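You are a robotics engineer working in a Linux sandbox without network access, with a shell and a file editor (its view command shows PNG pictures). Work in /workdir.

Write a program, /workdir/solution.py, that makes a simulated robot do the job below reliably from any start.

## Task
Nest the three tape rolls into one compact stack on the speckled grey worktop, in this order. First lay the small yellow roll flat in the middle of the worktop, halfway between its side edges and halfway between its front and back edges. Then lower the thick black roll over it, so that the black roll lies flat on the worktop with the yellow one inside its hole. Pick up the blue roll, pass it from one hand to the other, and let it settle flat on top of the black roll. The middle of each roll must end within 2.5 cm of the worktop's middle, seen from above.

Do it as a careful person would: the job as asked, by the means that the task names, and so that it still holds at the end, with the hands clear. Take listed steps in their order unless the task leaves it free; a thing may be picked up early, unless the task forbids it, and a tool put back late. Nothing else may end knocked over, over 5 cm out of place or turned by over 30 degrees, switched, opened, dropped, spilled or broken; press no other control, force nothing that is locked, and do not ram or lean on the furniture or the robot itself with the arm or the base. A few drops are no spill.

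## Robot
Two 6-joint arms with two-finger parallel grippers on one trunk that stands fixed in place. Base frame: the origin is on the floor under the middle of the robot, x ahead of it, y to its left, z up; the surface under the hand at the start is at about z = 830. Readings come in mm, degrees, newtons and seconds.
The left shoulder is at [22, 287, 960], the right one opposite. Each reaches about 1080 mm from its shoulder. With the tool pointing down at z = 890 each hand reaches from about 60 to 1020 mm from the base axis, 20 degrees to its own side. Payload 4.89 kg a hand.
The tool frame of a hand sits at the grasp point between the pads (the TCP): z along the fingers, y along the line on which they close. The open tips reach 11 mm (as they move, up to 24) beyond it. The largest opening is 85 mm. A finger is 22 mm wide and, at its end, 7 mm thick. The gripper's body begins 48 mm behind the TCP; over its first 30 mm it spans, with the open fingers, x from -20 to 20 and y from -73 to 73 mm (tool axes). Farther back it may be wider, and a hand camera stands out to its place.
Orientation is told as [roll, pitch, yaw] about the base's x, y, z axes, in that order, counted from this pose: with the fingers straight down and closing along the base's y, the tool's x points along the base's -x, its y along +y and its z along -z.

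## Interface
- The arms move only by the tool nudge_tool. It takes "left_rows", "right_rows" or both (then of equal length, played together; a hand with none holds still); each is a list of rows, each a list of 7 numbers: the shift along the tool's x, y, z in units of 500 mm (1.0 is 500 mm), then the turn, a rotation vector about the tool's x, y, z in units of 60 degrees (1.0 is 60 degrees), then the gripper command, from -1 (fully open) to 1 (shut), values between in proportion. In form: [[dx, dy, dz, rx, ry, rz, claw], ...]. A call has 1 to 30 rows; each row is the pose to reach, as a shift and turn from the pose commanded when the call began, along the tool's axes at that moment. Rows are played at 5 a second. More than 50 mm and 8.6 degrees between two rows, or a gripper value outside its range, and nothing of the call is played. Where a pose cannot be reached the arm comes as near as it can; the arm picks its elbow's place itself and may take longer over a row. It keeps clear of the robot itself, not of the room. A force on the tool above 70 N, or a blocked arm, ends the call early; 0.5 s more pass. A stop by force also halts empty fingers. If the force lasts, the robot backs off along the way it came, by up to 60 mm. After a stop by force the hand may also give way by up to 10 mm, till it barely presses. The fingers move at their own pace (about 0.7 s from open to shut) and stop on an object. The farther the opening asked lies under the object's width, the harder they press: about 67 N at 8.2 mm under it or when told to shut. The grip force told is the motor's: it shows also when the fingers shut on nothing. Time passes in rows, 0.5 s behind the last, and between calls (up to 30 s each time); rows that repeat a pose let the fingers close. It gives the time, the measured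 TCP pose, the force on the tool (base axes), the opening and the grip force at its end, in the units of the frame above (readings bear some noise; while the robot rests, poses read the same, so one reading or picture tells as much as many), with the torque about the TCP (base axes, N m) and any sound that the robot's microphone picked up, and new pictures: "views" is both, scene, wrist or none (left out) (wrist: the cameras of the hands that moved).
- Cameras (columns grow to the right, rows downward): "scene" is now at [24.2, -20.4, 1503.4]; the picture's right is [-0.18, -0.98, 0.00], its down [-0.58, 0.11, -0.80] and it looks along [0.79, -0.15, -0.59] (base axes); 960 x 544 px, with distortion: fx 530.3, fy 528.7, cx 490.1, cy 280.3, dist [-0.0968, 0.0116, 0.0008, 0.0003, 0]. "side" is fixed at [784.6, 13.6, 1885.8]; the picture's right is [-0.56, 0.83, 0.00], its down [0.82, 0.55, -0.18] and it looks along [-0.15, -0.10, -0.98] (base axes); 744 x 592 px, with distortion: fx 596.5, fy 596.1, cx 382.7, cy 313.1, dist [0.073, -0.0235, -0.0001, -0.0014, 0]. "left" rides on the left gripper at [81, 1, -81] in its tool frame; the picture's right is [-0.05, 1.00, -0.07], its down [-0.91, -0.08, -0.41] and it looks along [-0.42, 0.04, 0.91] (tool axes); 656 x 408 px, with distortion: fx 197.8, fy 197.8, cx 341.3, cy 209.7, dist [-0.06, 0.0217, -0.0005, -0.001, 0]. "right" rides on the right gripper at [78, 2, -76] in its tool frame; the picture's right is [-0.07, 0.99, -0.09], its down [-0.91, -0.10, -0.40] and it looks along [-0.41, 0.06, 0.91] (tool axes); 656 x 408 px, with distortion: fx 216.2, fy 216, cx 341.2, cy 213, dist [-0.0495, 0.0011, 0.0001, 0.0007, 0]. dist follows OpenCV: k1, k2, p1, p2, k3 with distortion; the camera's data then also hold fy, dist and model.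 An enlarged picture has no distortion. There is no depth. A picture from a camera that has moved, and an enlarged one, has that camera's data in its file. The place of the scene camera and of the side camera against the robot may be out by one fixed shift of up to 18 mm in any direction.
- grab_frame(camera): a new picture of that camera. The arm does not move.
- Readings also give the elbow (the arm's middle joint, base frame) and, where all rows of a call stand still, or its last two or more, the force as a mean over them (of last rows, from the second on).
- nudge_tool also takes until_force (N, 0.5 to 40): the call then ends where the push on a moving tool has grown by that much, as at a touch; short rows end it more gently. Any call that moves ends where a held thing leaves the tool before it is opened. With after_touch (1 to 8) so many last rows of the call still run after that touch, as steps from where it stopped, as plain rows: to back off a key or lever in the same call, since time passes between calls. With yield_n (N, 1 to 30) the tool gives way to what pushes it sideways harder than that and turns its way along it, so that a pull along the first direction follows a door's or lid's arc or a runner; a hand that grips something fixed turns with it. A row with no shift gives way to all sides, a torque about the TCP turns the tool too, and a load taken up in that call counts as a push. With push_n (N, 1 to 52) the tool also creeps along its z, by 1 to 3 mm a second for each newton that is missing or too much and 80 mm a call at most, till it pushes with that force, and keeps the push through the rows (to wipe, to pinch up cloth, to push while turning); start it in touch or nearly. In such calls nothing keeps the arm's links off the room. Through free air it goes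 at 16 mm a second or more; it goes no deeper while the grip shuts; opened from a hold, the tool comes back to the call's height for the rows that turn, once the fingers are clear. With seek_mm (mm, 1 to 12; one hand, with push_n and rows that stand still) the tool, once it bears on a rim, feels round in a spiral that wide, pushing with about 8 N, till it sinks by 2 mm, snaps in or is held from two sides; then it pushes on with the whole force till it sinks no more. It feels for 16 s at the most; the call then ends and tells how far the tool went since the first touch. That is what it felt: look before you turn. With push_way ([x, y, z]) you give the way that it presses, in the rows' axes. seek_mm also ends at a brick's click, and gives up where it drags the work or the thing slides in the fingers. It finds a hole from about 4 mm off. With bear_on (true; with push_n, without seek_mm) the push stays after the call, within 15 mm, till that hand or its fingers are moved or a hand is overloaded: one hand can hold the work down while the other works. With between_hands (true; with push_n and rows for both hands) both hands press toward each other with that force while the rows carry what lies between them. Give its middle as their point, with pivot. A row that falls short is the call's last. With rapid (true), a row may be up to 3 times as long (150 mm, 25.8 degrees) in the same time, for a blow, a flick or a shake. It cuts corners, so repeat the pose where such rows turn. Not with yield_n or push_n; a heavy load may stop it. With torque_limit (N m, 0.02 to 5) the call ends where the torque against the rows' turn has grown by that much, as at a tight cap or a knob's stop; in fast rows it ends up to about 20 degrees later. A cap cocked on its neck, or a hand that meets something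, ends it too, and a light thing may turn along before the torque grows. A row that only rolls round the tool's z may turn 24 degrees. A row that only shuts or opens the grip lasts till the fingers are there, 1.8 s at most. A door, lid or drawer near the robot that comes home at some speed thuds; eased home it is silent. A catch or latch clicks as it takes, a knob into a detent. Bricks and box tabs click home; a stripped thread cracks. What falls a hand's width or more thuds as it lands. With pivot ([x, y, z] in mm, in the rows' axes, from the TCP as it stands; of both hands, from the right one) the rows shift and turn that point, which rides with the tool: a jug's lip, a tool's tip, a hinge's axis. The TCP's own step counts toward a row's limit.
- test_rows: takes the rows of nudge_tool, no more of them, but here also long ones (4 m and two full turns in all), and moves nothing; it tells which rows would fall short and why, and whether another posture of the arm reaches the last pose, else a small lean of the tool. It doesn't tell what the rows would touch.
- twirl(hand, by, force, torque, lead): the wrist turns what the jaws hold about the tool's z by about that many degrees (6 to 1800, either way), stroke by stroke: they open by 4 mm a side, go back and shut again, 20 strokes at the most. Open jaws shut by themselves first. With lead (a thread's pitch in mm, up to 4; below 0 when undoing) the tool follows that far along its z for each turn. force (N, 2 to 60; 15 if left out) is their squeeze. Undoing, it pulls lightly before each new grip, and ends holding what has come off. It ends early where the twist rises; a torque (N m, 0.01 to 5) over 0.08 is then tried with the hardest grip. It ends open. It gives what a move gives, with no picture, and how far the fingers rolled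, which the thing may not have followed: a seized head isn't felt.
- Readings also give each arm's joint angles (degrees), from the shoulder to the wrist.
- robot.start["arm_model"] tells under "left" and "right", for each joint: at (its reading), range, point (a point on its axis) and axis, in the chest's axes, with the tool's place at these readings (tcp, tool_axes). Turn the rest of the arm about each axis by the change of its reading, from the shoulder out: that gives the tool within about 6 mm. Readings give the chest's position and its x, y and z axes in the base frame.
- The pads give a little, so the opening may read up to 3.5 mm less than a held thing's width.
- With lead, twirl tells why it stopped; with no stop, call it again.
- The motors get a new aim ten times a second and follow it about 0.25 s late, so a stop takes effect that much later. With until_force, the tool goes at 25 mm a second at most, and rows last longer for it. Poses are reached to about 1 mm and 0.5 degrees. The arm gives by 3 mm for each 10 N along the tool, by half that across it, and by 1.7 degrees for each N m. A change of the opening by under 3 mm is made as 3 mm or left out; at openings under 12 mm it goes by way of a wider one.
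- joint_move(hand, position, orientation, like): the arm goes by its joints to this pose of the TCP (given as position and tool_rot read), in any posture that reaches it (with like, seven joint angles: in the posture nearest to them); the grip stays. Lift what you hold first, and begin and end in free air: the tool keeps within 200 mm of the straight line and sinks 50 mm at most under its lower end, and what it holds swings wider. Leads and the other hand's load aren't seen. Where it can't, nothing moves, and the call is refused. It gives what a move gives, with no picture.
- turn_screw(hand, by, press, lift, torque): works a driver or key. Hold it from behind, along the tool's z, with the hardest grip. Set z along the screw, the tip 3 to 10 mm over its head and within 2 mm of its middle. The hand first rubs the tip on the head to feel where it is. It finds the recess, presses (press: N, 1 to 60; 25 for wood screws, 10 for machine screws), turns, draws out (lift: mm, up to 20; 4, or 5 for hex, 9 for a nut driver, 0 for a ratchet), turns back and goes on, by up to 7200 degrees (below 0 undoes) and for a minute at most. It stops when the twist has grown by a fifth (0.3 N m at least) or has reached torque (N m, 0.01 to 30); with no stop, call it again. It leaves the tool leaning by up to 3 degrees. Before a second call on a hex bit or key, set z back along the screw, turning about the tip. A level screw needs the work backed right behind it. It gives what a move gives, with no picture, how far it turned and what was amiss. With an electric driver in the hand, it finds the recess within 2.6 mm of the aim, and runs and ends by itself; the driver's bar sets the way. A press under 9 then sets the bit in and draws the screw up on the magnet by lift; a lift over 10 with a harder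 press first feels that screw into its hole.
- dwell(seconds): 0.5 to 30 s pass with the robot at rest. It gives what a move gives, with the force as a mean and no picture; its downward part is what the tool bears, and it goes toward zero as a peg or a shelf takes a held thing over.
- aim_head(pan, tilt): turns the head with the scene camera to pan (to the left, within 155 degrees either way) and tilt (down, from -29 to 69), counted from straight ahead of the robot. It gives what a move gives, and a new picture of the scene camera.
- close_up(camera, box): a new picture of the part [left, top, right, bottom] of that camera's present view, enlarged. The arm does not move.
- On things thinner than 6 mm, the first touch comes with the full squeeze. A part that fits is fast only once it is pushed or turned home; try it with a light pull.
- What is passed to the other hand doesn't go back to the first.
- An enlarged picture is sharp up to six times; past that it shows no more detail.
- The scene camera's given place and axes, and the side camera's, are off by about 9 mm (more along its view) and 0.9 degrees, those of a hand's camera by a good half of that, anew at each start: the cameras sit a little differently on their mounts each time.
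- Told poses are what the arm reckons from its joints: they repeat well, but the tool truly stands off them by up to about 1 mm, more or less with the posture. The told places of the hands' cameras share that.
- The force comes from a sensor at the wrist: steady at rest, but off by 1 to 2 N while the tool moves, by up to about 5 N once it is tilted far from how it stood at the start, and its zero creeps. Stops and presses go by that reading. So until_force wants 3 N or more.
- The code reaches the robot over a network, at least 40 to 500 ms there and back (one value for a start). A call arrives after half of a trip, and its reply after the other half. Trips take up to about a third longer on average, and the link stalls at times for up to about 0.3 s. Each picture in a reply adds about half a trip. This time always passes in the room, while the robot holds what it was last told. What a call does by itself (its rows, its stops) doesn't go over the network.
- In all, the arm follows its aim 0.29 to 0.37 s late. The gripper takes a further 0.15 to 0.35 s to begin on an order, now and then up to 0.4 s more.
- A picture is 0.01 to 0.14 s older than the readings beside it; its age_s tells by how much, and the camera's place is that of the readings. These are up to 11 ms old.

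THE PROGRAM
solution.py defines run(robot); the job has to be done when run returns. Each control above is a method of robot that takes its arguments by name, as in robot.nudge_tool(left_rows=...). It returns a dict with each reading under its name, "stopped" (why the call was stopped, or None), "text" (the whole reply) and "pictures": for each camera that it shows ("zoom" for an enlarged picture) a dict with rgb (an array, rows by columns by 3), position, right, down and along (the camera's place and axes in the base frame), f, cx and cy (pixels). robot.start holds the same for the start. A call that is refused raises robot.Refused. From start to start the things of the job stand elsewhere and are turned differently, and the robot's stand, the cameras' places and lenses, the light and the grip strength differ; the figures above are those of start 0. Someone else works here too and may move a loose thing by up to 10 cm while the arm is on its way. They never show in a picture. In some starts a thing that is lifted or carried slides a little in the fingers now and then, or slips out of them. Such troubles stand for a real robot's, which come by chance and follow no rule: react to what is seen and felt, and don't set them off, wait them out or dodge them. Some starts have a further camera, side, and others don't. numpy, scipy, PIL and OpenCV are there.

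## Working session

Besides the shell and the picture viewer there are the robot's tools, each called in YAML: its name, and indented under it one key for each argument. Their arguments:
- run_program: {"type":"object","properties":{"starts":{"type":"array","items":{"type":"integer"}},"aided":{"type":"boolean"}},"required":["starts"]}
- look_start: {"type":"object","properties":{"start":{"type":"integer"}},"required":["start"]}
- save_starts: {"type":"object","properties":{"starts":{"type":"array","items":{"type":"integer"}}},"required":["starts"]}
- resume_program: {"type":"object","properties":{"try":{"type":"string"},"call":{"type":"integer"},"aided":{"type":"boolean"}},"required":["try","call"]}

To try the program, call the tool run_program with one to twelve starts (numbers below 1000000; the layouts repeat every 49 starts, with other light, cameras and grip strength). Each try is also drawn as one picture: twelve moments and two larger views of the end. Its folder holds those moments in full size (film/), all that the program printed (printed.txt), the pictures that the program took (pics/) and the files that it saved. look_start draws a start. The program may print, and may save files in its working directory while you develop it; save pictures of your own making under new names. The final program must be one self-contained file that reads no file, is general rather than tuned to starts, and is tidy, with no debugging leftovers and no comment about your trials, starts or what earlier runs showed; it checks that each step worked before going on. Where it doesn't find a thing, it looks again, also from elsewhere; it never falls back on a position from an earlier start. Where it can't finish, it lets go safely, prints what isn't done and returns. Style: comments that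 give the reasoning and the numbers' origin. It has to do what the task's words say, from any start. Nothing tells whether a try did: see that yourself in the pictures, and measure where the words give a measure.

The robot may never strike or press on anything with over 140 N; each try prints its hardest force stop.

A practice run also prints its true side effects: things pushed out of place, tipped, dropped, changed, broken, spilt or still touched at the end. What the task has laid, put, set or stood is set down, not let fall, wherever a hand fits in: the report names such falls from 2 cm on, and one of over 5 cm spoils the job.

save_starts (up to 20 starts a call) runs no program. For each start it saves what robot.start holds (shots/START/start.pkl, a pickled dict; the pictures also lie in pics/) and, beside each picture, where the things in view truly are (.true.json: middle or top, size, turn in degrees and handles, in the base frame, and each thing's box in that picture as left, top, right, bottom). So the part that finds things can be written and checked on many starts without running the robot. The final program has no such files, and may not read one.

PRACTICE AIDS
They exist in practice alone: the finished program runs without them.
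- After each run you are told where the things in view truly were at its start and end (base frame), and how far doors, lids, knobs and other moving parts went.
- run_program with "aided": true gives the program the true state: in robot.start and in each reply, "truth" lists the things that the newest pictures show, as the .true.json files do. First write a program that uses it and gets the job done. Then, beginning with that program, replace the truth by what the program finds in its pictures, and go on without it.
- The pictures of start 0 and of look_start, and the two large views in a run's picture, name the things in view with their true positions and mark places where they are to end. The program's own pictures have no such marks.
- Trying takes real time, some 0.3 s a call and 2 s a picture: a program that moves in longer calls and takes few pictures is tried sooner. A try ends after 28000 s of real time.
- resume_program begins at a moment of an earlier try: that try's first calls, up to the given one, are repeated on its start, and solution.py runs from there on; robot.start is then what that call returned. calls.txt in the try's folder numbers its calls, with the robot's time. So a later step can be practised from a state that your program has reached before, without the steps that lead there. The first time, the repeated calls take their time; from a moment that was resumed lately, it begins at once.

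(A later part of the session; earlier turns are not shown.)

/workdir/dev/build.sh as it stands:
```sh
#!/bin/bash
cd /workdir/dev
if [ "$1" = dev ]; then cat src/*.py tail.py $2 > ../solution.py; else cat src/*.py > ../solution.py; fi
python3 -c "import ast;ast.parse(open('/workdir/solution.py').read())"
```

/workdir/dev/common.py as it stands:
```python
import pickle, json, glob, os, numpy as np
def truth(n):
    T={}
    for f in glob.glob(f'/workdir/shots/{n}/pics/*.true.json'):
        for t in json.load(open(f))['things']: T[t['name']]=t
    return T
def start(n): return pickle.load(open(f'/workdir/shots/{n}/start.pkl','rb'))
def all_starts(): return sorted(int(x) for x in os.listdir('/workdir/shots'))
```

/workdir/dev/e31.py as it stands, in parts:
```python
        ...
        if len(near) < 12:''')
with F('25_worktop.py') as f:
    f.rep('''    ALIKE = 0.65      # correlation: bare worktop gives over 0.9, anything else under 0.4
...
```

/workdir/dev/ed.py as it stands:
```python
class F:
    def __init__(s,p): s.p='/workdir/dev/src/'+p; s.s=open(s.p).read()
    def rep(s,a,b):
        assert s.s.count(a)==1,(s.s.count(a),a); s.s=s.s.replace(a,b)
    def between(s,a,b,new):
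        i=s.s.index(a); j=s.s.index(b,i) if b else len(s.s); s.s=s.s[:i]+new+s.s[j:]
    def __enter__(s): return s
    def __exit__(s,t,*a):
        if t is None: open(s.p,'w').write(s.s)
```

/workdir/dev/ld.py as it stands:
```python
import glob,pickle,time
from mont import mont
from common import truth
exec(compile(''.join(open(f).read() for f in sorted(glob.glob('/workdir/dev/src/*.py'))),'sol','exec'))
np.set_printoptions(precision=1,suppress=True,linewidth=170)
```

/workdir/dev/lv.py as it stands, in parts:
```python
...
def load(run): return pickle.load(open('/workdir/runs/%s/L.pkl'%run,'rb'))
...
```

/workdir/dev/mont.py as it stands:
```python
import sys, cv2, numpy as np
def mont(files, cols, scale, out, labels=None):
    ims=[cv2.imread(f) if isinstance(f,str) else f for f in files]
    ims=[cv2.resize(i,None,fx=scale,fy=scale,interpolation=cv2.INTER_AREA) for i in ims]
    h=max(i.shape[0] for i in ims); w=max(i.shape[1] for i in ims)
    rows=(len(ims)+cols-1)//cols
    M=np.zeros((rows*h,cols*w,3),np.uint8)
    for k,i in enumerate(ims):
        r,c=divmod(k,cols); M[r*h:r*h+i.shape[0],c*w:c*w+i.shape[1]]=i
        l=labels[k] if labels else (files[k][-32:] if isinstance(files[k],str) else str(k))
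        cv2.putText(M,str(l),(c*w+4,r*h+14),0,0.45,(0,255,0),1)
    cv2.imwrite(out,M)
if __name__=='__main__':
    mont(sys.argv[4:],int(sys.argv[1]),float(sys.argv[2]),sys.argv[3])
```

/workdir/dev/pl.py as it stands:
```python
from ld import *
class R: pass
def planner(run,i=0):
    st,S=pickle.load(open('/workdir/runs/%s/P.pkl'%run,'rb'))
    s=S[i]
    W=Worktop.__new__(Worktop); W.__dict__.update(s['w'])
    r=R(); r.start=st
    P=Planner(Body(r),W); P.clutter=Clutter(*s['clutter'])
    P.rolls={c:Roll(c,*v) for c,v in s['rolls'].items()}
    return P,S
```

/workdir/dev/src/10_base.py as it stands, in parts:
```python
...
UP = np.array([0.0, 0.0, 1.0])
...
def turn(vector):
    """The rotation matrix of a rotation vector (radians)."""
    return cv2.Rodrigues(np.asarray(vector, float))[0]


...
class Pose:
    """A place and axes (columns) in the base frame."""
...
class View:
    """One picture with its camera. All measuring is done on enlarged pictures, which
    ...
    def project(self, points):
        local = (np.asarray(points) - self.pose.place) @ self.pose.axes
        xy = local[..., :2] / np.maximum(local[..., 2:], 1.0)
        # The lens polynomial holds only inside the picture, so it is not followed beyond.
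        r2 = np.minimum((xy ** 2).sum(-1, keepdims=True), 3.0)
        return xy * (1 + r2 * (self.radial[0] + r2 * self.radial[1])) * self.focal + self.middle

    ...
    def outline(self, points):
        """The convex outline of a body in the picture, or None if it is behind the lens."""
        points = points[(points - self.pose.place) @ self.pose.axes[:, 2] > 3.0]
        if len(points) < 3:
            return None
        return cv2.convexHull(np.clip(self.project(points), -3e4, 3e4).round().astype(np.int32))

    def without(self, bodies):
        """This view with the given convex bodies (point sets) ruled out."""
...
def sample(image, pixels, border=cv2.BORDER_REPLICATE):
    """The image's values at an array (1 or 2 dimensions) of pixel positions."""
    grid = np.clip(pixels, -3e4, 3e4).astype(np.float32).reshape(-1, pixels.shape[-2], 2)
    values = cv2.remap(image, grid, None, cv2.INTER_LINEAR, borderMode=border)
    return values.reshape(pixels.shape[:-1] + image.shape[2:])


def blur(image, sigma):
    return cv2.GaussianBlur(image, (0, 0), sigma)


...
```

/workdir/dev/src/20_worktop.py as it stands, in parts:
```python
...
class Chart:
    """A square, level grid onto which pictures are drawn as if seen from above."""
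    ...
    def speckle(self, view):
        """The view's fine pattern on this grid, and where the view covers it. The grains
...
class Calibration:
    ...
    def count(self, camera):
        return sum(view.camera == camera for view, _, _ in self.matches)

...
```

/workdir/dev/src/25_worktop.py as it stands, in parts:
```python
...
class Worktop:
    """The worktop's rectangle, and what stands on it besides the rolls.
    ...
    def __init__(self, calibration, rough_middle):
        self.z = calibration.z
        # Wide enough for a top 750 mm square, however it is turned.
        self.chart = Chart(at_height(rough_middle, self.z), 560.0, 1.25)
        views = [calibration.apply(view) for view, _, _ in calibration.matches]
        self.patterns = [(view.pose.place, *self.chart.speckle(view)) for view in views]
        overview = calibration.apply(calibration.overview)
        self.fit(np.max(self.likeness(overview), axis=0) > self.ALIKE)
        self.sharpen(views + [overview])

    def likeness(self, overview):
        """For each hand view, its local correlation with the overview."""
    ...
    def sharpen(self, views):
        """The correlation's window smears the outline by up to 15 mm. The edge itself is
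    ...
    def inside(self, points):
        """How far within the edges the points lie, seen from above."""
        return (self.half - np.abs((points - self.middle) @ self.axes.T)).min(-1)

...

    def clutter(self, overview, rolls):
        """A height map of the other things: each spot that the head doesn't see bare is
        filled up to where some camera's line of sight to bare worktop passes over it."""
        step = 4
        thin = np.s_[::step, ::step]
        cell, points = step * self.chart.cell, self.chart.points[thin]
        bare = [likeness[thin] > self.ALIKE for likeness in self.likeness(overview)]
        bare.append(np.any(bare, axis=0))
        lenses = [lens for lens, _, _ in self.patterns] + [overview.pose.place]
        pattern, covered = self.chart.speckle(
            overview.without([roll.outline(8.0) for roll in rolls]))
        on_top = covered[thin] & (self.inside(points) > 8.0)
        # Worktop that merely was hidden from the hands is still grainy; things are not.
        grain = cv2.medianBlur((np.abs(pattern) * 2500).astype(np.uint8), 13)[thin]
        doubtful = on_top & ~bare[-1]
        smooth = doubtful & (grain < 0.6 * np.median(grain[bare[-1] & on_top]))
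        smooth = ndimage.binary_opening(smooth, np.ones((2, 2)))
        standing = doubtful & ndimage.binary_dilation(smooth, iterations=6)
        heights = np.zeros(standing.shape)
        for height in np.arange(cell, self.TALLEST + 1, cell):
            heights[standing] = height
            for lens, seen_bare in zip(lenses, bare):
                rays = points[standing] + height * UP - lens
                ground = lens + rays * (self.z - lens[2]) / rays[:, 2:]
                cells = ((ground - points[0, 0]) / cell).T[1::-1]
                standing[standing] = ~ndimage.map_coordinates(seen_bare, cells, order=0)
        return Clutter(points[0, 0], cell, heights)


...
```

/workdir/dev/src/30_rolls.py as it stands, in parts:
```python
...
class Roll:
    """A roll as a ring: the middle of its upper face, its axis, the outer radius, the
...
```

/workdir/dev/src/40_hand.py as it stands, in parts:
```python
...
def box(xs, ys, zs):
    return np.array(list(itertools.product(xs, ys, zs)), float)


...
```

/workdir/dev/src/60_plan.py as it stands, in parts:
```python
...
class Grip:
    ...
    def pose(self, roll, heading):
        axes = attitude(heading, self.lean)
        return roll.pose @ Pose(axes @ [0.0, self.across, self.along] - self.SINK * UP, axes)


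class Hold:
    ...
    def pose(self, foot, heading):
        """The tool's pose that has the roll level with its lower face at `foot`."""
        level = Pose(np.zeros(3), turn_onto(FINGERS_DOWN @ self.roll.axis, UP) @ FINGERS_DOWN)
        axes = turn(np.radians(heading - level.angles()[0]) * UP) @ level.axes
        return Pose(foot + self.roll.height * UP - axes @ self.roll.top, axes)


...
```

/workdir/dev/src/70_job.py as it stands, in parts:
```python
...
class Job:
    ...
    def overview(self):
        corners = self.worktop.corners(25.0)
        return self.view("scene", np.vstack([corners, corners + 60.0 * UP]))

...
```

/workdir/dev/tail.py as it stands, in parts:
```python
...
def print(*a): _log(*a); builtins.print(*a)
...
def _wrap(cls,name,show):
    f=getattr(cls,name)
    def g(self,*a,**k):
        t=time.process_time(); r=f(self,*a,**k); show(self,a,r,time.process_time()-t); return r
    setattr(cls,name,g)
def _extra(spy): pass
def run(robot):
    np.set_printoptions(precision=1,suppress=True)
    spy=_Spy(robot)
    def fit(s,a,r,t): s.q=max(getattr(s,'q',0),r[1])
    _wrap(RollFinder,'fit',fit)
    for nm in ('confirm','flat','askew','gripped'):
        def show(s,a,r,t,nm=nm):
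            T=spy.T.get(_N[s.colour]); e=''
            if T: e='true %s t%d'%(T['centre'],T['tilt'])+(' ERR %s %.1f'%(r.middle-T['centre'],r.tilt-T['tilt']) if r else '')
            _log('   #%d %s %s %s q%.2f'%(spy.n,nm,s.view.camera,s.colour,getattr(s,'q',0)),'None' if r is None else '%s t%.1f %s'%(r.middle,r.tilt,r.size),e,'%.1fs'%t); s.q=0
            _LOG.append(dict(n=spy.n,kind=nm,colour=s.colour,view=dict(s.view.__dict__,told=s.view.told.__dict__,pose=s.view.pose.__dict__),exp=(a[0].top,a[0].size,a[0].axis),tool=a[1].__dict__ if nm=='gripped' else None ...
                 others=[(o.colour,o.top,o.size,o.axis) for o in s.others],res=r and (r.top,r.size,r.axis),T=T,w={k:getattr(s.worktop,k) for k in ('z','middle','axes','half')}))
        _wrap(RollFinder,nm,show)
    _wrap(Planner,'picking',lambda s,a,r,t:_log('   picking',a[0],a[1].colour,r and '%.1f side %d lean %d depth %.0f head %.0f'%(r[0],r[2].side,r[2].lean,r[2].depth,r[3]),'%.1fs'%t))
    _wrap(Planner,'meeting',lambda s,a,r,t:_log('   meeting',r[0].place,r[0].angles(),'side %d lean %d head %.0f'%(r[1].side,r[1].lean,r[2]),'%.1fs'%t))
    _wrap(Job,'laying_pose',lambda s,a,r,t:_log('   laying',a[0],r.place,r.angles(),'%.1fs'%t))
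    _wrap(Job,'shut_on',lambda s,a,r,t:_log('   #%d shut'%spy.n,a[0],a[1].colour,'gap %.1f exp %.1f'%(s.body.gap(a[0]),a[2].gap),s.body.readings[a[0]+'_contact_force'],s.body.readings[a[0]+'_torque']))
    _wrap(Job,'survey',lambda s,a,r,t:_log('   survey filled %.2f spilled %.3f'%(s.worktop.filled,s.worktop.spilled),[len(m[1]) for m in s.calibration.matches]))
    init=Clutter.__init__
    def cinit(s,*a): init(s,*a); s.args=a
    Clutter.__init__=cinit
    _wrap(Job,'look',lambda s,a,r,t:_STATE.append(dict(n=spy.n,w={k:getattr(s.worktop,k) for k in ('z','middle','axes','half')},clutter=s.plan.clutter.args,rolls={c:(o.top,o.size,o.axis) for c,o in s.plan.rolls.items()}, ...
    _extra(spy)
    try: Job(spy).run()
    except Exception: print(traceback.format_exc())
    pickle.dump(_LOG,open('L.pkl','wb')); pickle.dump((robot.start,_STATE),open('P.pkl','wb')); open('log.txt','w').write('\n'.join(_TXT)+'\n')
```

```bash
cd /workdir/dev && python3 - <<'EOF'
s=open('tail.py').read()
s=s.replace("    _extra(spy)\n","""    _C=[]
    _wrap(Worktop,'clutter',lambda s,a,r,t:_C.append((dict(a[0].__dict__,told=a[0].told.__dict__,pose=a[0].pose.__dict__),[(o.colour,o.top,o.size,o.axis) for o in a[1]])))
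    _wrap(Job,'survey',lambda s,a,r,t:_C.append((s.calibration.z,s.worktop.chart.points[448,448],[dict(v.__dict__,told=v.told.__dict__,pose=v.pose.__dict__) for v in map(s.calibration.apply,[s.calibration.overview]+[m[0] for m in s.calibration.matches])])))
    _extra(spy)
""")
s=s.replace("    pickle.dump(_LOG,","    pickle.dump(_C,open('C.pkl','wb')); pickle.dump(_LOG,")
open('tail.py','w').write(s)
EOF
./build.sh dev; df -h /workdir | tail -1
cat > t35.py <<'EOF'
from pl import *
import sys
for run in sorted(glob.glob('../runs/'+sys.argv[1])):
    run=run.split('/')[-1]
    try: st,S=pickle.load(open('/workdir/runs/%s/P.pkl'%run,'rb'))
    except Exception: continue
    T=S[-1]['T']; things=[np.array(t['centre'],float) for k,t in T.items() if k in('mug','measuring jug','paint brush')]
    out=[]
    for i,s in enumerate(S):
        corner,cell,h=s['clutter']; lab,n=ndimage.label(h>0)
        for j in range(1,n+1):
            yy,xx=np.nonzero(lab==j); p=corner[:2]+np.c_[xx,yy]*cell
            d=min(np.linalg.norm(p-t[:2],axis=1).min() for t in things)
            if d>50: out.append((i,p.mean(0).round().tolist(),len(p),int(h[lab==j].max()),round(d)))
    print(run,len(things),out)
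EOF
python3 t35.py '0[01][3589]*' | cut -c1-260
```

```text
/dev/vda        252G  6.3G   75G   8% /
009_start11 3 [(1, [957.0, 29.0], 75, 50, 125), (3, [655.0, -185.0], 124, 55, 155), (3, [956.0, 34.0], 54, 50, 130)]
009_start12 3 [(0, [1195.0, -164.0], 1, 5, 103), (1, [1195.0, -164.0], 1, 5, 103), (1, [1325.0, 16.0], 1, 15, 135), (2, [1195.0, -164.0], 1, 5, 103), (2, [1320.0, 16.0], 1, 15, 131), (3, [1195.0, -164.0], 1, 5, 103), (4, [1195.0, -164.0], 1, 5, 103), (4, [1340
009_start13 3 [(1, [780.0, 164.0], 103, 50, 344), (3, [942.0, 218.0], 167, 60, 220), (3, [980.0, 188.0], 1, 5, 216)]
009_start14 3 [(2, [730.0, 48.0], 70, 40, 324), (3, [663.0, -197.0], 95, 65, 206), (3, [701.0, -139.0], 62, 35, 202)]
009_start15 3 [(0, [1068.0, -247.0], 1, 5, 99), (1, [1081.0, -252.0], 2, 5, 108), (1, [842.0, -113.0], 95, 85, 185), (2, [1093.0, -257.0], 1, 5, 122), (2, [1083.0, -252.0], 3, 15, 108), (2, [1068.0, -247.0], 1, 5, 99), (2, [835.0, -114.0], 65, 110, 189), (2, [
009_start16 3 [(1, [707.0, 4.0], 157, 60, 317), (2, [708.0, 4.0], 158, 60, 317), (2, [889.0, 62.0], 117, 145, 246), (3, [707.0, 4.0], 161, 60, 317), (3, [892.0, 86.0], 188, 85, 246), (4, [708.0, 4.0], 157, 60, 317), (4, [890.0, 87.0], 196, 85, 249)]
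009_start17 3 [(2, [902.0, 320.0], 22, 150, 386), (2, [924.0, 321.0], 4, 10, 385), (3, [535.0, -80.0], 179, 120, 322), (3, [598.0, -40.0], 86, 70, 326), (3, [916.0, 293.0], 1, 5, 372), (3, [911.0, 298.0], 1, 5, 379), (3, [902.0, 320.0], 22, 150, 386), (3, [924
009_start3 3 [(1, [628.0, 123.0], 72, 75, 366), (2, [628.0, 123.0], 72, 75, 366), (2, [877.0, 310.0], 92, 150, 216), (3, [595.0, 1.0], 95, 40, 301), (3, [651.0, 33.0], 66, 50, 287), (3, [629.0, 123.0], 71, 75, 366), (3, [876.0, 311.0], 96, 150, 216)]
009_start4 3 [(0, [1121.0, -221.0], 1, 5, 117), (1, [1121.0, -221.0], 1, 5, 117), (1, [858.0, -162.0], 65, 50, 152), (2, [1121.0, -221.0], 1, 5, 117), (2, [841.0, 154.0], 1, 5, 350), (2, [839.0, 181.0], 64, 75, 335), (3, [1121.0, -221.0], 1, 5, 117), (3, [902.
009_start5 3 [(1, [951.0, -389.0], 1, 150, 90), (1, [620.0, 39.0], 112, 55, 425), (2, [946.0, -394.0], 1, 150, 89), (2, [951.0, -389.0], 1, 30, 90), (2, [620.0, 39.0], 112, 55, 425), (2, [948.0, 304.0], 74, 150, 354), (3, [946.0, -394.0], 1, 150, 89), (3, [620
009_start7 3 [(1, [826.0, -41.0], 60, 75, 165), (2, [819.0, -35.0], 39, 85, 168), (2, [916.0, 174.0], 121, 60, 225), (3, [819.0, -35.0], 39, 85, 168), (3, [618.0, -10.0], 192, 105, 286)]
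009_start9 3 [(0, [1029.0, -259.0], 1, 30, 108), (0, [1021.0, -254.0], 2, 30, 99), (1, [632.0, -246.0], 62, 50, 146), (1, [1029.0, -259.0], 1, 30, 108), (1, [1021.0, -254.0], 2, 30, 99), (1, [931.0, 165.0], 33, 150, 329), (2, [630.0, -250.0], 50, 50, 146), (2,
013_start19 3 [(0, [1086.0, -263.0], 1, 5, 116), (1, [616.0, -38.0], 56, 50, 286), (2, [1086.0, -263.0], 1, 5, 116), (2, [1194.0, -108.0], 4, 10, 57), (2, [616.0, -38.0], 56, 50, 286), (2, [1126.0, 129.0], 75, 25, 155), (2, [1035.0, 169.0], 59, 70, 249), (3, [
013_start20 3 [(2, [889.0, -9.0], 97, 40, 241), (3, [595.0, -97.0], 80, 65, 326)]
013_start21 3 [(0, [1041.0, -252.0], 1, 5, 83), (0, [1034.0, -247.0], 2, 5, 84), (1, [1046.0, -257.0], 1, 5, 83), (1, [1034.0, -249.0], 6, 10, 82), (1, [1131.0, -247.0], 1, 10, 54), (2, [1046.0, -257.0], 1, 5, 83), (2, [1034.0, -249.0], 5, 10, 82), (2, [1131.0
013_start25 3 [(0, [1138.0, -419.0], 1, 10, 159), (0, [1143.0, -409.0], 1, 5, 162), (0, [1138.0, -404.0], 1, 10, 157), (0, [1058.0, -372.0], 2, 5, 79), (1, [1138.0, -419.0], 1, 10, 159), (1, [1143.0, -409.0], 1, 5, 162), (1, [1138.0, -404.0], 1, 5, 157), (1, [
013_start26 3 [(0, [912.0, -328.0], 1, 5, 83), (0, [1297.0, -193.0], 1, 5, 172), (0, [1299.0, -169.0], 35, 150, 133), (1, [910.0, -329.0], 3, 35, 78), (1, [1312.0, -170.0], 16, 150, 153), (1, [1279.0, -166.0], 11, 10, 133), (2, [912.0, -328.0], 1, 5, 83), (3, 
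013_start27 3 [(1, [829.0, -90.0], 65, 50, 241), (2, [824.0, -89.0], 53, 85, 248), (3, [824.0, -88.0], 52, 85, 249)]
013_start28 3 [(0, [1181.0, -95.0], 1, 5, 102), (1, [741.0, -70.0], 78, 50, 183), (1, [1176.0, -93.0], 4, 15, 95), (1, [1246.0, 60.0], 1, 5, 72), (2, [742.0, -69.0], 73, 50, 183), (2, [755.0, 146.0], 82, 75, 328), (3, [568.0, -20.0], 238, 100, 320), (3, [643.0
013_start29 3 [(2, [1249.0, -30.0], 3, 20, 152), (2, [910.0, 96.0], 100, 80, 183), (3, [654.0, -95.0], 89, 40, 313), (3, [910.0, 99.0], 91, 80, 185), (3, [1003.0, 121.0], 86, 30, 111)]
013_start30 3 [(1, [727.0, 55.0], 85, 45, 380), (2, [724.0, 57.0], 99, 50, 380), (3, [623.0, -55.0], 135, 65, 369), (3, [961.0, 262.0], 40, 150, 330)]
013_start31 3 [(0, [967.0, -260.0], 3, 35, 65), (1, [967.0, -261.0], 2, 35, 69), (1, [858.0, 6.0], 73, 55, 177), (1, [864.0, 29.0], 1, 30, 219), (2, [858.0, 4.0], 82, 70, 177), (2, [864.0, 29.0], 1, 30, 219), (3, [967.0, -261.0], 2, 35, 69), (3, [852.0, 6.0], 
013_start32 3 [(1, [1262.0, -121.0], 59, 150, 76), (1, [1034.0, 69.0], 18, 25, 196), (3, [1037.0, 58.0], 59, 35, 182)]
013_start35 3 [(1, [794.0, 62.0], 61, 45, 379), (2, [956.0, 57.0], 89, 80, 226), (2, [794.0, 63.0], 62, 45, 379), (3, [604.0, -150.0], 106, 55, 288), (3, [956.0, 57.0], 90, 75, 226), (3, [794.0, 62.0], 60, 45, 379)]
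015_start20 3 [(2, [888.0, 19.0], 178, 50, 252), (2, [917.0, -13.0], 3, 5, 242), (3, [591.0, -96.0], 90, 75, 326), (3, [882.0, -13.0], 80, 40, 252), (3, [916.0, -14.0], 4, 10, 242), (4, [590.0, -96.0], 88, 75, 326), (4, [884.0, -13.0], 85, 40, 242), (5, [582.0
015_start21 3 [(1, [818.0, -86.0], 77, 40, 214), (2, [818.0, -86.0], 78, 40, 214), (2, [919.0, 49.0], 202, 80, 255), (2, [971.0, 137.0], 83, 150, 333), (3, [592.0, -310.0], 79, 70, 234), (3, [818.0, -86.0], 78, 40, 214), (3, [919.0, 49.0], 202, 80, 255), (3, [
015_start33 3 [(1, [1276.0, -68.0], 45, 150, 96), (2, [857.0, -242.0], 1, 5, 53), (2, [852.0, -237.0], 1, 5, 60), (2, [887.0, -202.0], 1, 5, 86), (3, [857.0, -242.0], 1, 5, 53), (3, [852.0, -237.0], 1, 5, 60), (3, [887.0, -202.0], 1, 10, 86), (3, [910.0, 153.0
015_start34 3 [(1, [695.0, 9.0], 148, 50, 317), (2, [935.0, -219.0], 1, 10, 55), (2, [695.0, 10.0], 147, 50, 317), (2, [920.0, 117.0], 212, 55, 241), (3, [935.0, -219.0], 1, 10, 55), (3, [640.0, -94.0], 70, 45, 335), (3, [560.0, -90.0], 63, 50, 418), (3, [695.
015_start36 3 [(2, [1114.0, -213.0], 3, 40, 102), (2, [662.0, 4.0], 58, 50, 382), (3, [662.0, 4.0], 58, 50, 382), (4, [1114.0, -213.0], 3, 40, 102), (5, [1114.0, -213.0], 3, 40, 102), (6, [660.0, 3.0], 62, 50, 382), (7, [1114.0, -213.0], 3, 40, 102), (8, [519.
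015_start6 3 [(0, [1158.0, -337.0], 1, 150, 108), (0, [1263.0, -225.0], 50, 150, 149), (1, [1223.0, -257.0], 1, 5, 143), (2, [1233.0, -262.0], 1, 5, 154), (2, [983.0, 107.0], 53, 30, 286), (3, [1248.0, -182.0], 1, 5, 151), (3, [983.0, 107.0], 53, 30, 286), (5,
```

run_program:
  starts: [557]
  aided: true

```text
start 557: the program ran to its end; ended at 291 s after 156 calls; force stops 0; side effects: none; picture: runs/017_start557/film.png
truly, at the start (base frame, mm): insulating tape middle [799.0, -112.0, 835.0], turned 150.0 degrees; hobby chest worktop top [883.0, -152.0, 826.0], turned -140.0 degrees; duct tape middle [924.0, -17.0, 849.0], turned 24.0 degrees; masking tape middle [637.0, -147.0, 838.0], turned -4.0 degrees; purple filament spool middle [595.0, -526.0, 875.0], turned -80.0 degrees; paint brush middle [851.0, -357.0, 834.0], turned -18.0 degrees; green filament spool middle [458.0, -642.0, 875.0], turned -150.0 degrees
truly, at the end (base frame, mm): insulating tape middle [880.0, -153.0, 835.0], turned 146.0 degrees; hobby chest worktop top [883.0, -152.0, 826.0], turned -140.0 degrees; duct tape middle [880.0, -153.0, 849.0], turned 17.0 degrees; masking tape middle [879.0, -154.0, 883.0], turned -95.0 degrees; green filament spool middle [458.0, -642.0, 875.0], turned -150.0 degrees; purple filament spool middle [595.0, -526.0, 875.0], turned -80.0 degrees; lid middle [318.0, -725.0, 943.0], turned -140.0 degrees; silica bead jar middle [318.0, -725.0, 901.0], turned -140.0 degrees
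truly, parts that move: top hobby chest drawer slides from 0 (shut) to 420 (open) mm: 0 at the start, 0 to 0 on the way, 0 at the end; second hobby chest drawer slides from 0 (shut) to 420 (open) mm: 0 at the start, 0 to 0 on the way, 0 at the end; third hobby chest drawer slides from 0 (shut) to 420 (open) mm: 0 at the start, 0 to 0 on the way, 0 at the end
done; off the middle by 3 mm (blue), 2 mm (black), 1 mm (yellow)
```

```bash
cd /workdir/dev && cat > lc.py <<'EOF'
from ld import *
def mkview(d):
    v=View.__new__(View); v.__dict__.update(d); v.told=Pose(**d['told']); v.pose=Pose(**d['pose']); return v
class Cal:
    def apply(s,v): return v
def loadC(run):
    C=pickle.load(open('/workdir/runs/%s/C.pkl'%run,'rb'))
    z,mid,vs=C[0]; vs=[mkview(v) for v in vs]
    c=Cal(); c.z=z; c.overview=vs[0]; c.matches=[(v,0,0) for v in vs[1:]]
    return Worktop(c,mid),[(mkview(v),[Roll(*r) for r in rs]) for v,rs in C[1:]]
EOF
cat > t36.py <<'EOF'
from lc import *
W,L=loadC('017_start557')
ims=[]
for ov,rolls in (L[0],L[2],L[-1]):
    c=W.clutter(ov,rolls)
    pat,cov=W.chart.speckle(ov.without([r.outline(8.) for r in rolls]))
    grain=cv2.medianBlur((np.abs(pat)*2500).astype(np.uint8),13)
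    rgb=sample(ov.rgb,ov.project(W.chart.points))[...,::-1].copy()
    h=cv2.resize(c.heights,rgb.shape[:2],interpolation=cv2.INTER_NEAREST)
    a=rgb.copy(); a[h>0,2]=255
    print(np.percentile(grain[(W.inside(W.chart.points)>10)&cov],[1,5,10,25,50,75,95]))
    ims.append(np.vstack([cv2.resize(a,(420,420),interpolation=cv2.INTER_AREA),cv2.resize(cv2.applyColorMap(np.clip(grain*2.,0,255).astype(np.uint8),2),(420,420),interpolation=cv2.INTER_AREA)]))
cv2.imwrite('m.png',np.hstack(ims))
EOF
python3 t36.py
```

```text
[ 15.  41.  54.  68.  79.  92. 113.]
[ 16.  42.  54.  67.  79.  91. 113.]
[ 16.  43.  54.  67.  79.  91. 113.]
```

View /workdir/dev/m.png

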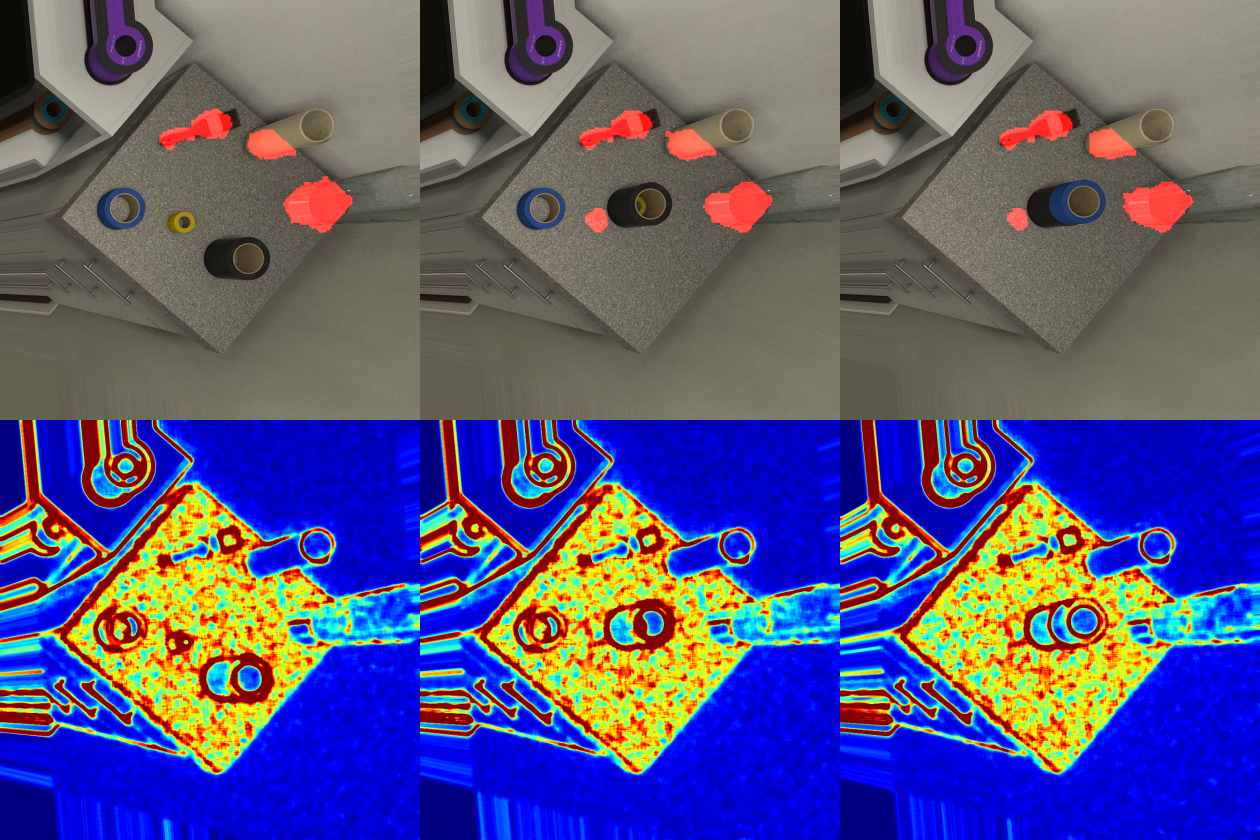

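```bash
cd /workdir/dev && cat > t37.py <<'EOF'
from lc import *
import sys
rows=[]
for run in sorted(glob.glob('../runs/0[01][359]_*')):
    try: st,S=pickle.load(open(run+'/P.pkl','rb')); L=pickle.load(open(run+'/L.pkl','rb'))
    except Exception: continue
    e=[e for e in L if e['view']['camera']=='scene'][-1]; ov=mkview(e['view'])
    W=Worktop.__new__(Worktop); W.__dict__.update(e['w']); ch=Chart(W.middle,560.,1.25)
    T=S[-1]['T']; rolls=[Roll(c,*v) for c,v in S[-1]['rolls'].items()]
    def body(t,m):
        s=np.array(t['size'])/2+m; return box(*[(-x,x) for x in s])@turn(np.radians(t['turn'])*UP).T+t['centre']
    things={k:T[k] for k in('mug','measuring jug','paint brush')}
    pat,cov=ch.speckle(ov.without([r.outline(8.) for r in rolls]+[body(t,10) for t in things.values()]))
    thin=np.s_[::4,::4]; P=ch.points[thin]; bare=cov[thin]&(W.inside(P)>8)
    lg=np.log(blur(sample(ov.rgb.astype(np.float32),ov.project(ch.points)),3.)+10)[thin]; lg-=np.median(lg[bare],0)
    feats={}
    for w in (13,21):
        g=cv2.medianBlur((np.abs(pat)*2500).astype(np.uint8),w)[thin].astype(float); g/=np.median(g[bare]); feats['g%d'%w]=ndimage.grey_closing(g,(2,2))
    feats['hue']=-np.ptp(lg,axis=2); feats['dark']=lg.mean(2)
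    o=run[-11:]
    for k,f in feats.items():
        o+=' |%s %.2f:'%(k,f[bare].min())
        for n,t in things.items():
            loc=(P-t['centre'])@turn(np.radians(t['turn'])*UP); m=(np.abs(loc[...,:2])<np.array(t['size'][:2])/2).all(-1)&(W.inside(P)>8)
            o+=' %.2f'%np.percentile(f[m],15)
    print(o)
EOF
python3 t37.py
```

```text
Traceback (most recent call last):
  File "/workdir/dev/t37.py", line 13, in <module>
    pat,cov=ch.speckle(ov.without([r.outline(8.) for r in rolls]+[body(t,10) for t in things.values()]))
                                                                  ~~~~^^^^^^
  File "/workdir/dev/t37.py", line 11, in body
    s=np.array(t['size'])/2+m; return box(*[(-x,x) for x in s])@turn(np.radians(t['turn'])*UP).T+t['centre']
                                                                                ~^^^^^^^^
KeyError: 'turn'
```

```bash
cd /workdir/dev && sed -i "s/t\['turn'\]/t['yaw']/g" t37.py && python3 t37.py 2>&1 | tail -32
```

```text
009_start11 |g13 0.44: 0.13 0.41 0.53 |g21 0.55: 0.13 0.38 0.60 |hue -0.04: -0.17 -0.06 -0.85 |dark -0.28: -0.25 -0.27 -1.34
009_start12 |g13 0.48: 0.12 0.44 0.59 |g21 0.62: 0.14 0.45 0.65 |hue -0.02: -0.11 -0.05 -1.00 |dark -0.25: -0.20 -0.22 -1.22
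009_start13 |g13 0.52: 0.10 0.46 0.93 |g21 0.69: 0.12 0.46 1.10 |hue -0.03: -0.13 -0.06 -0.82 |dark -0.23: -0.30 -0.48 -1.31
009_start14 |g13 0.52: 0.26 0.52 0.55 |g21 0.64: 0.25 0.54 0.68 |hue -0.04: -0.16 -0.04 -0.94 |dark -0.22: -0.24 -0.22 -0.96
009_start15 |g13 0.47: 0.20 0.53 0.41 |g21 0.61: 0.20 0.53 0.45 |hue -0.04: -0.13 -0.07 -0.91 |dark -0.24: -0.29 -0.42 -0.64
009_start16 |g13 0.49: 0.18 0.50 0.39 |g21 0.61: 0.17 0.53 0.49 |hue -0.03: -0.12 -0.06 -0.83 |dark -0.26: -0.22 -0.34 -1.14
009_start17 |g13 0.43: 0.15 0.50 0.41 |g21 0.61: 0.16 0.50 0.48 |hue -0.03: -0.17 -0.06 -0.87 |dark -0.26: -0.30 -0.50 -0.93
/009_start3 |g13 0.41: 0.14 0.44 0.62 |g21 0.40: 0.14 0.45 0.77 |hue -0.02: -0.14 -0.06 -0.88 |dark -0.31: -0.27 -0.29 -1.26
/009_start4 |g13 0.44: 0.14 0.41 0.28 |g21 0.52: 0.14 0.39 0.32 |hue -0.03: -0.19 -0.05 -0.87 |dark -0.33: -0.28 -0.20 -0.55
/009_start5 |g13 0.41: 0.14 0.46 0.31 |g21 0.61: 0.14 0.46 0.36 |hue -0.03: -0.16 -0.04 -1.16 |dark -0.24: -0.32 -0.30 -0.53
/009_start7 |g13 0.45: 0.11 0.48 0.67 |g21 0.65: 0.11 0.49 0.72 |hue -0.03: -0.13 -0.07 -0.88 |dark -0.27: -0.31 -0.36 -1.42
/009_start9 |g13 0.49: 0.21 0.57 0.69 |g21 0.64: 0.22 0.63 0.79 |hue -0.03: -0.16 -0.04 -1.01 |dark -0.25: -0.27 -0.32 -1.25
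013_start19 |g13 0.41: 0.11 0.39 0.75 |g21 0.64: 0.12 0.42 0.88 |hue -0.03: -0.16 -0.04 -0.77 |dark -0.26: -0.24 -0.38 -1.30
013_start20 |g13 0.45: 0.12 0.46 0.65 |g21 0.59: 0.12 0.48 0.72 |hue -0.03: -0.13 -0.04 -0.71 |dark -0.28: -0.23 -0.34 -1.39
013_start21 |g13 0.46: 0.22 0.35 0.31 |g21 0.59: 0.23 0.35 0.38 |hue -0.02: -0.86 -0.09 -0.91 |dark -0.23: -0.50 -0.34 -1.25
013_start25 |g13 0.46: 0.15 0.46 0.52 |g21 0.65: 0.15 0.48 0.55 |hue -0.03: -0.18 -0.06 -1.07 |dark -0.23: -0.34 -0.41 -1.20
013_start26 |g13 0.44: 0.12 0.44 0.45 |g21 0.55: 0.12 0.45 0.53 |hue -0.03: -0.17 -0.05 -0.99 |dark -0.29: -0.29 -0.33 -1.21
013_start27 |g13 0.49: 0.12 0.45 0.41 |g21 0.64: 0.13 0.46 0.49 |hue -0.03: -0.16 -0.04 -0.72 |dark -0.24: -0.17 -0.26 -0.79
013_start28 |g13 0.42: 0.17 0.31 0.33 |g21 0.60: 0.17 0.28 0.40 |hue -0.03: -0.17 -0.06 -0.89 |dark -0.27: -0.35 -0.23 -1.02
013_start29 |g13 0.48: 0.30 0.44 0.49 |g21 0.63: 0.31 0.44 0.54 |hue -0.02: -0.64 -0.11 -0.88 |dark -0.28: -0.48 -0.37 -0.84
013_start30 |g13 0.44: 0.12 0.29 0.42 |g21 0.60: 0.12 0.32 0.47 |hue -0.03: -0.20 -0.26 -0.80 |dark -0.25: -0.21 -0.37 -0.82
013_start31 |g13 0.45: 0.23 0.48 0.61 |g21 0.66: 0.24 0.49 0.75 |hue -0.03: -0.14 -0.05 -0.95 |dark -0.24: -0.28 -0.34 -1.22
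013_start32 |g13 0.50: 0.15 0.56 0.73 |g21 0.67: 0.15 0.57 0.90 |hue -0.03: -0.25 -0.04 -1.01 |dark -0.22: -0.23 -0.33 -1.24
013_start35 |g13 0.49: 0.16 0.43 0.46 |g21 0.62: 0.17 0.45 0.61 |hue -0.04: -0.21 -0.06 -0.89 |dark -0.23: -0.25 -0.36 -1.10
015_start20 |g13 0.42: 0.13 0.45 0.60 |g21 0.51: 0.13 0.48 0.74 |hue -0.03: -0.14 -0.04 -0.71 |dark -0.27: -0.25 -0.34 -1.41
015_start21 |g13 0.46: 0.23 0.36 0.31 |g21 0.59: 0.23 0.36 0.40 |hue -0.02: -0.84 -0.09 -0.91 |dark -0.22: -0.50 -0.34 -1.26
015_start33 |g13 0.49: 0.20 0.62 0.56 |g21 0.66: 0.21 0.65 0.65 |hue -0.03: -0.27 -0.06 -1.15 |dark -0.24: -0.44 -0.44 -1.19
015_start34 |g13 0.41: 0.21 0.39 0.43 |g21 0.61: 0.23 0.40 0.52 |hue -0.04: -0.53 -0.09 -0.86 |dark -0.28: -0.51 -0.37 -1.09
015_start36 |g13 0.45: 0.20 0.45 0.42 |g21 0.66: 0.20 0.47 0.48 |hue -0.03: -0.18 -0.05 -0.82 |dark -0.20: -0.48 -0.34 -0.73
/015_start6 |g13 0.49: 0.18 0.63 0.77 |g21 0.66: 0.19 0.66 0.86 |hue -0.03: -0.12 -0.07 -0.84 |dark -0.21: -0.26 -0.33 -1.38
```

```bash
cd /workdir/dev && cat > e32.py <<'EOF'
from ed import F
with F('25_worktop.py') as f:
    f.rep('''        self.sharpen(views + [overview])
''','''        self.sharpen(views + [overview])
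        self.first_seen = None   # the spots that no roll hid from the head at its first look
''')
    f.between('''    def clutter(self, overview, rolls):''','''        heights = np.zeros(standing.shape)''','''    def occupied(self, overview, bare, thin):
        """Which of the spots that aren't known to be bare have a thing in front of them.
        Worktop that merely was hidden from the hands is grainy and grey; things are not."""
        pattern, covered = self.chart.speckle(overview)
        points = self.chart.points[thin]
        on_top = covered[thin] & (self.inside(points) > 8.0)
        if self.first_seen is None:
            self.first_seen = on_top
        bare, doubtful = on_top & bare, on_top & ~bare
        # Glass only halves the grain, as chance does here and there. Where a roll has lain,
        # chance is the likelier of the two, so a thing has to be smoother there to count.
        grain = cv2.medianBlur((np.abs(pattern) * 2500).astype(np.uint8), 13)[thin]
        smooth = grain < np.where(self.first_seen, 0.6, 0.33) * np.median(grain[bare])
        # Shadows darken all three channels alike; a tenth of difference is a colour.
        rgb = blur(overview.rgb.astype(np.float32), 3.0)
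        colours = np.log(sample(rgb, overview.project(points)) + 10.0)
        tinted = np.ptp(colours - np.median(colours[bare], axis=0), axis=2) > 0.1
        sure = ndimage.binary_opening(doubtful & (smooth | tinted), np.ones((2, 2)))
        return doubtful & ndimage.binary_dilation(sure, iterations=6)

    def clutter(self, overview, rolls):
        """A height map of the other things, in cells of 5 mm: each occupied spot is filled
        up to where some camera's line of sight to bare worktop passes over it."""
        step = 4
        thin = np.s_[::step, ::step]
        cell, points = step * self.chart.cell, self.chart.points[thin]
        bare = [likeness[thin] > self.ALIKE for likeness in self.likeness(overview)]
        bare.append(np.any(bare, axis=0))
        lenses = [lens for lens, _, _ in self.patterns] + [overview.pose.place]
        standing = self.occupied(overview.without([roll.outline(8.0) for roll in rolls]),
                                 bare[-1], thin)
''')
EOF
python3 e32.py && ./build.sh dev && cat > t38.py <<'EOF'
from lc import *
import sys
ims=[]
for run in sorted(glob.glob('../runs/'+sys.argv[1])):
    W,L=loadC(run.split('/')[-1])
    W.clutter(*L[0]); ov,rolls=L[-1]; c=W.clutter(ov,rolls)
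    a=sample(ov.rgb,ov.project(W.chart.points))[...,::-1].copy()
    h=cv2.resize(c.heights,a.shape[:2],interpolation=cv2.INTER_NEAREST)
    a[h>0,1]=220; a[h>=150,0]=255
    a=cv2.resize(a[70:-70,70:-70],(320,320),interpolation=cv2.INTER_AREA); cv2.putText(a,run.split('start')[-1],(5,310),0,.6,(0,255,255),2); ims.append(a)
while len(ims)%4: ims.append(0*ims[0])
cv2.imwrite('m.png',np.vstack([np.hstack(ims[i:i+4]) for i in range(0,len(ims),4)]))
EOF
python3 t38.py '017*'
```

```text
(no output)
```

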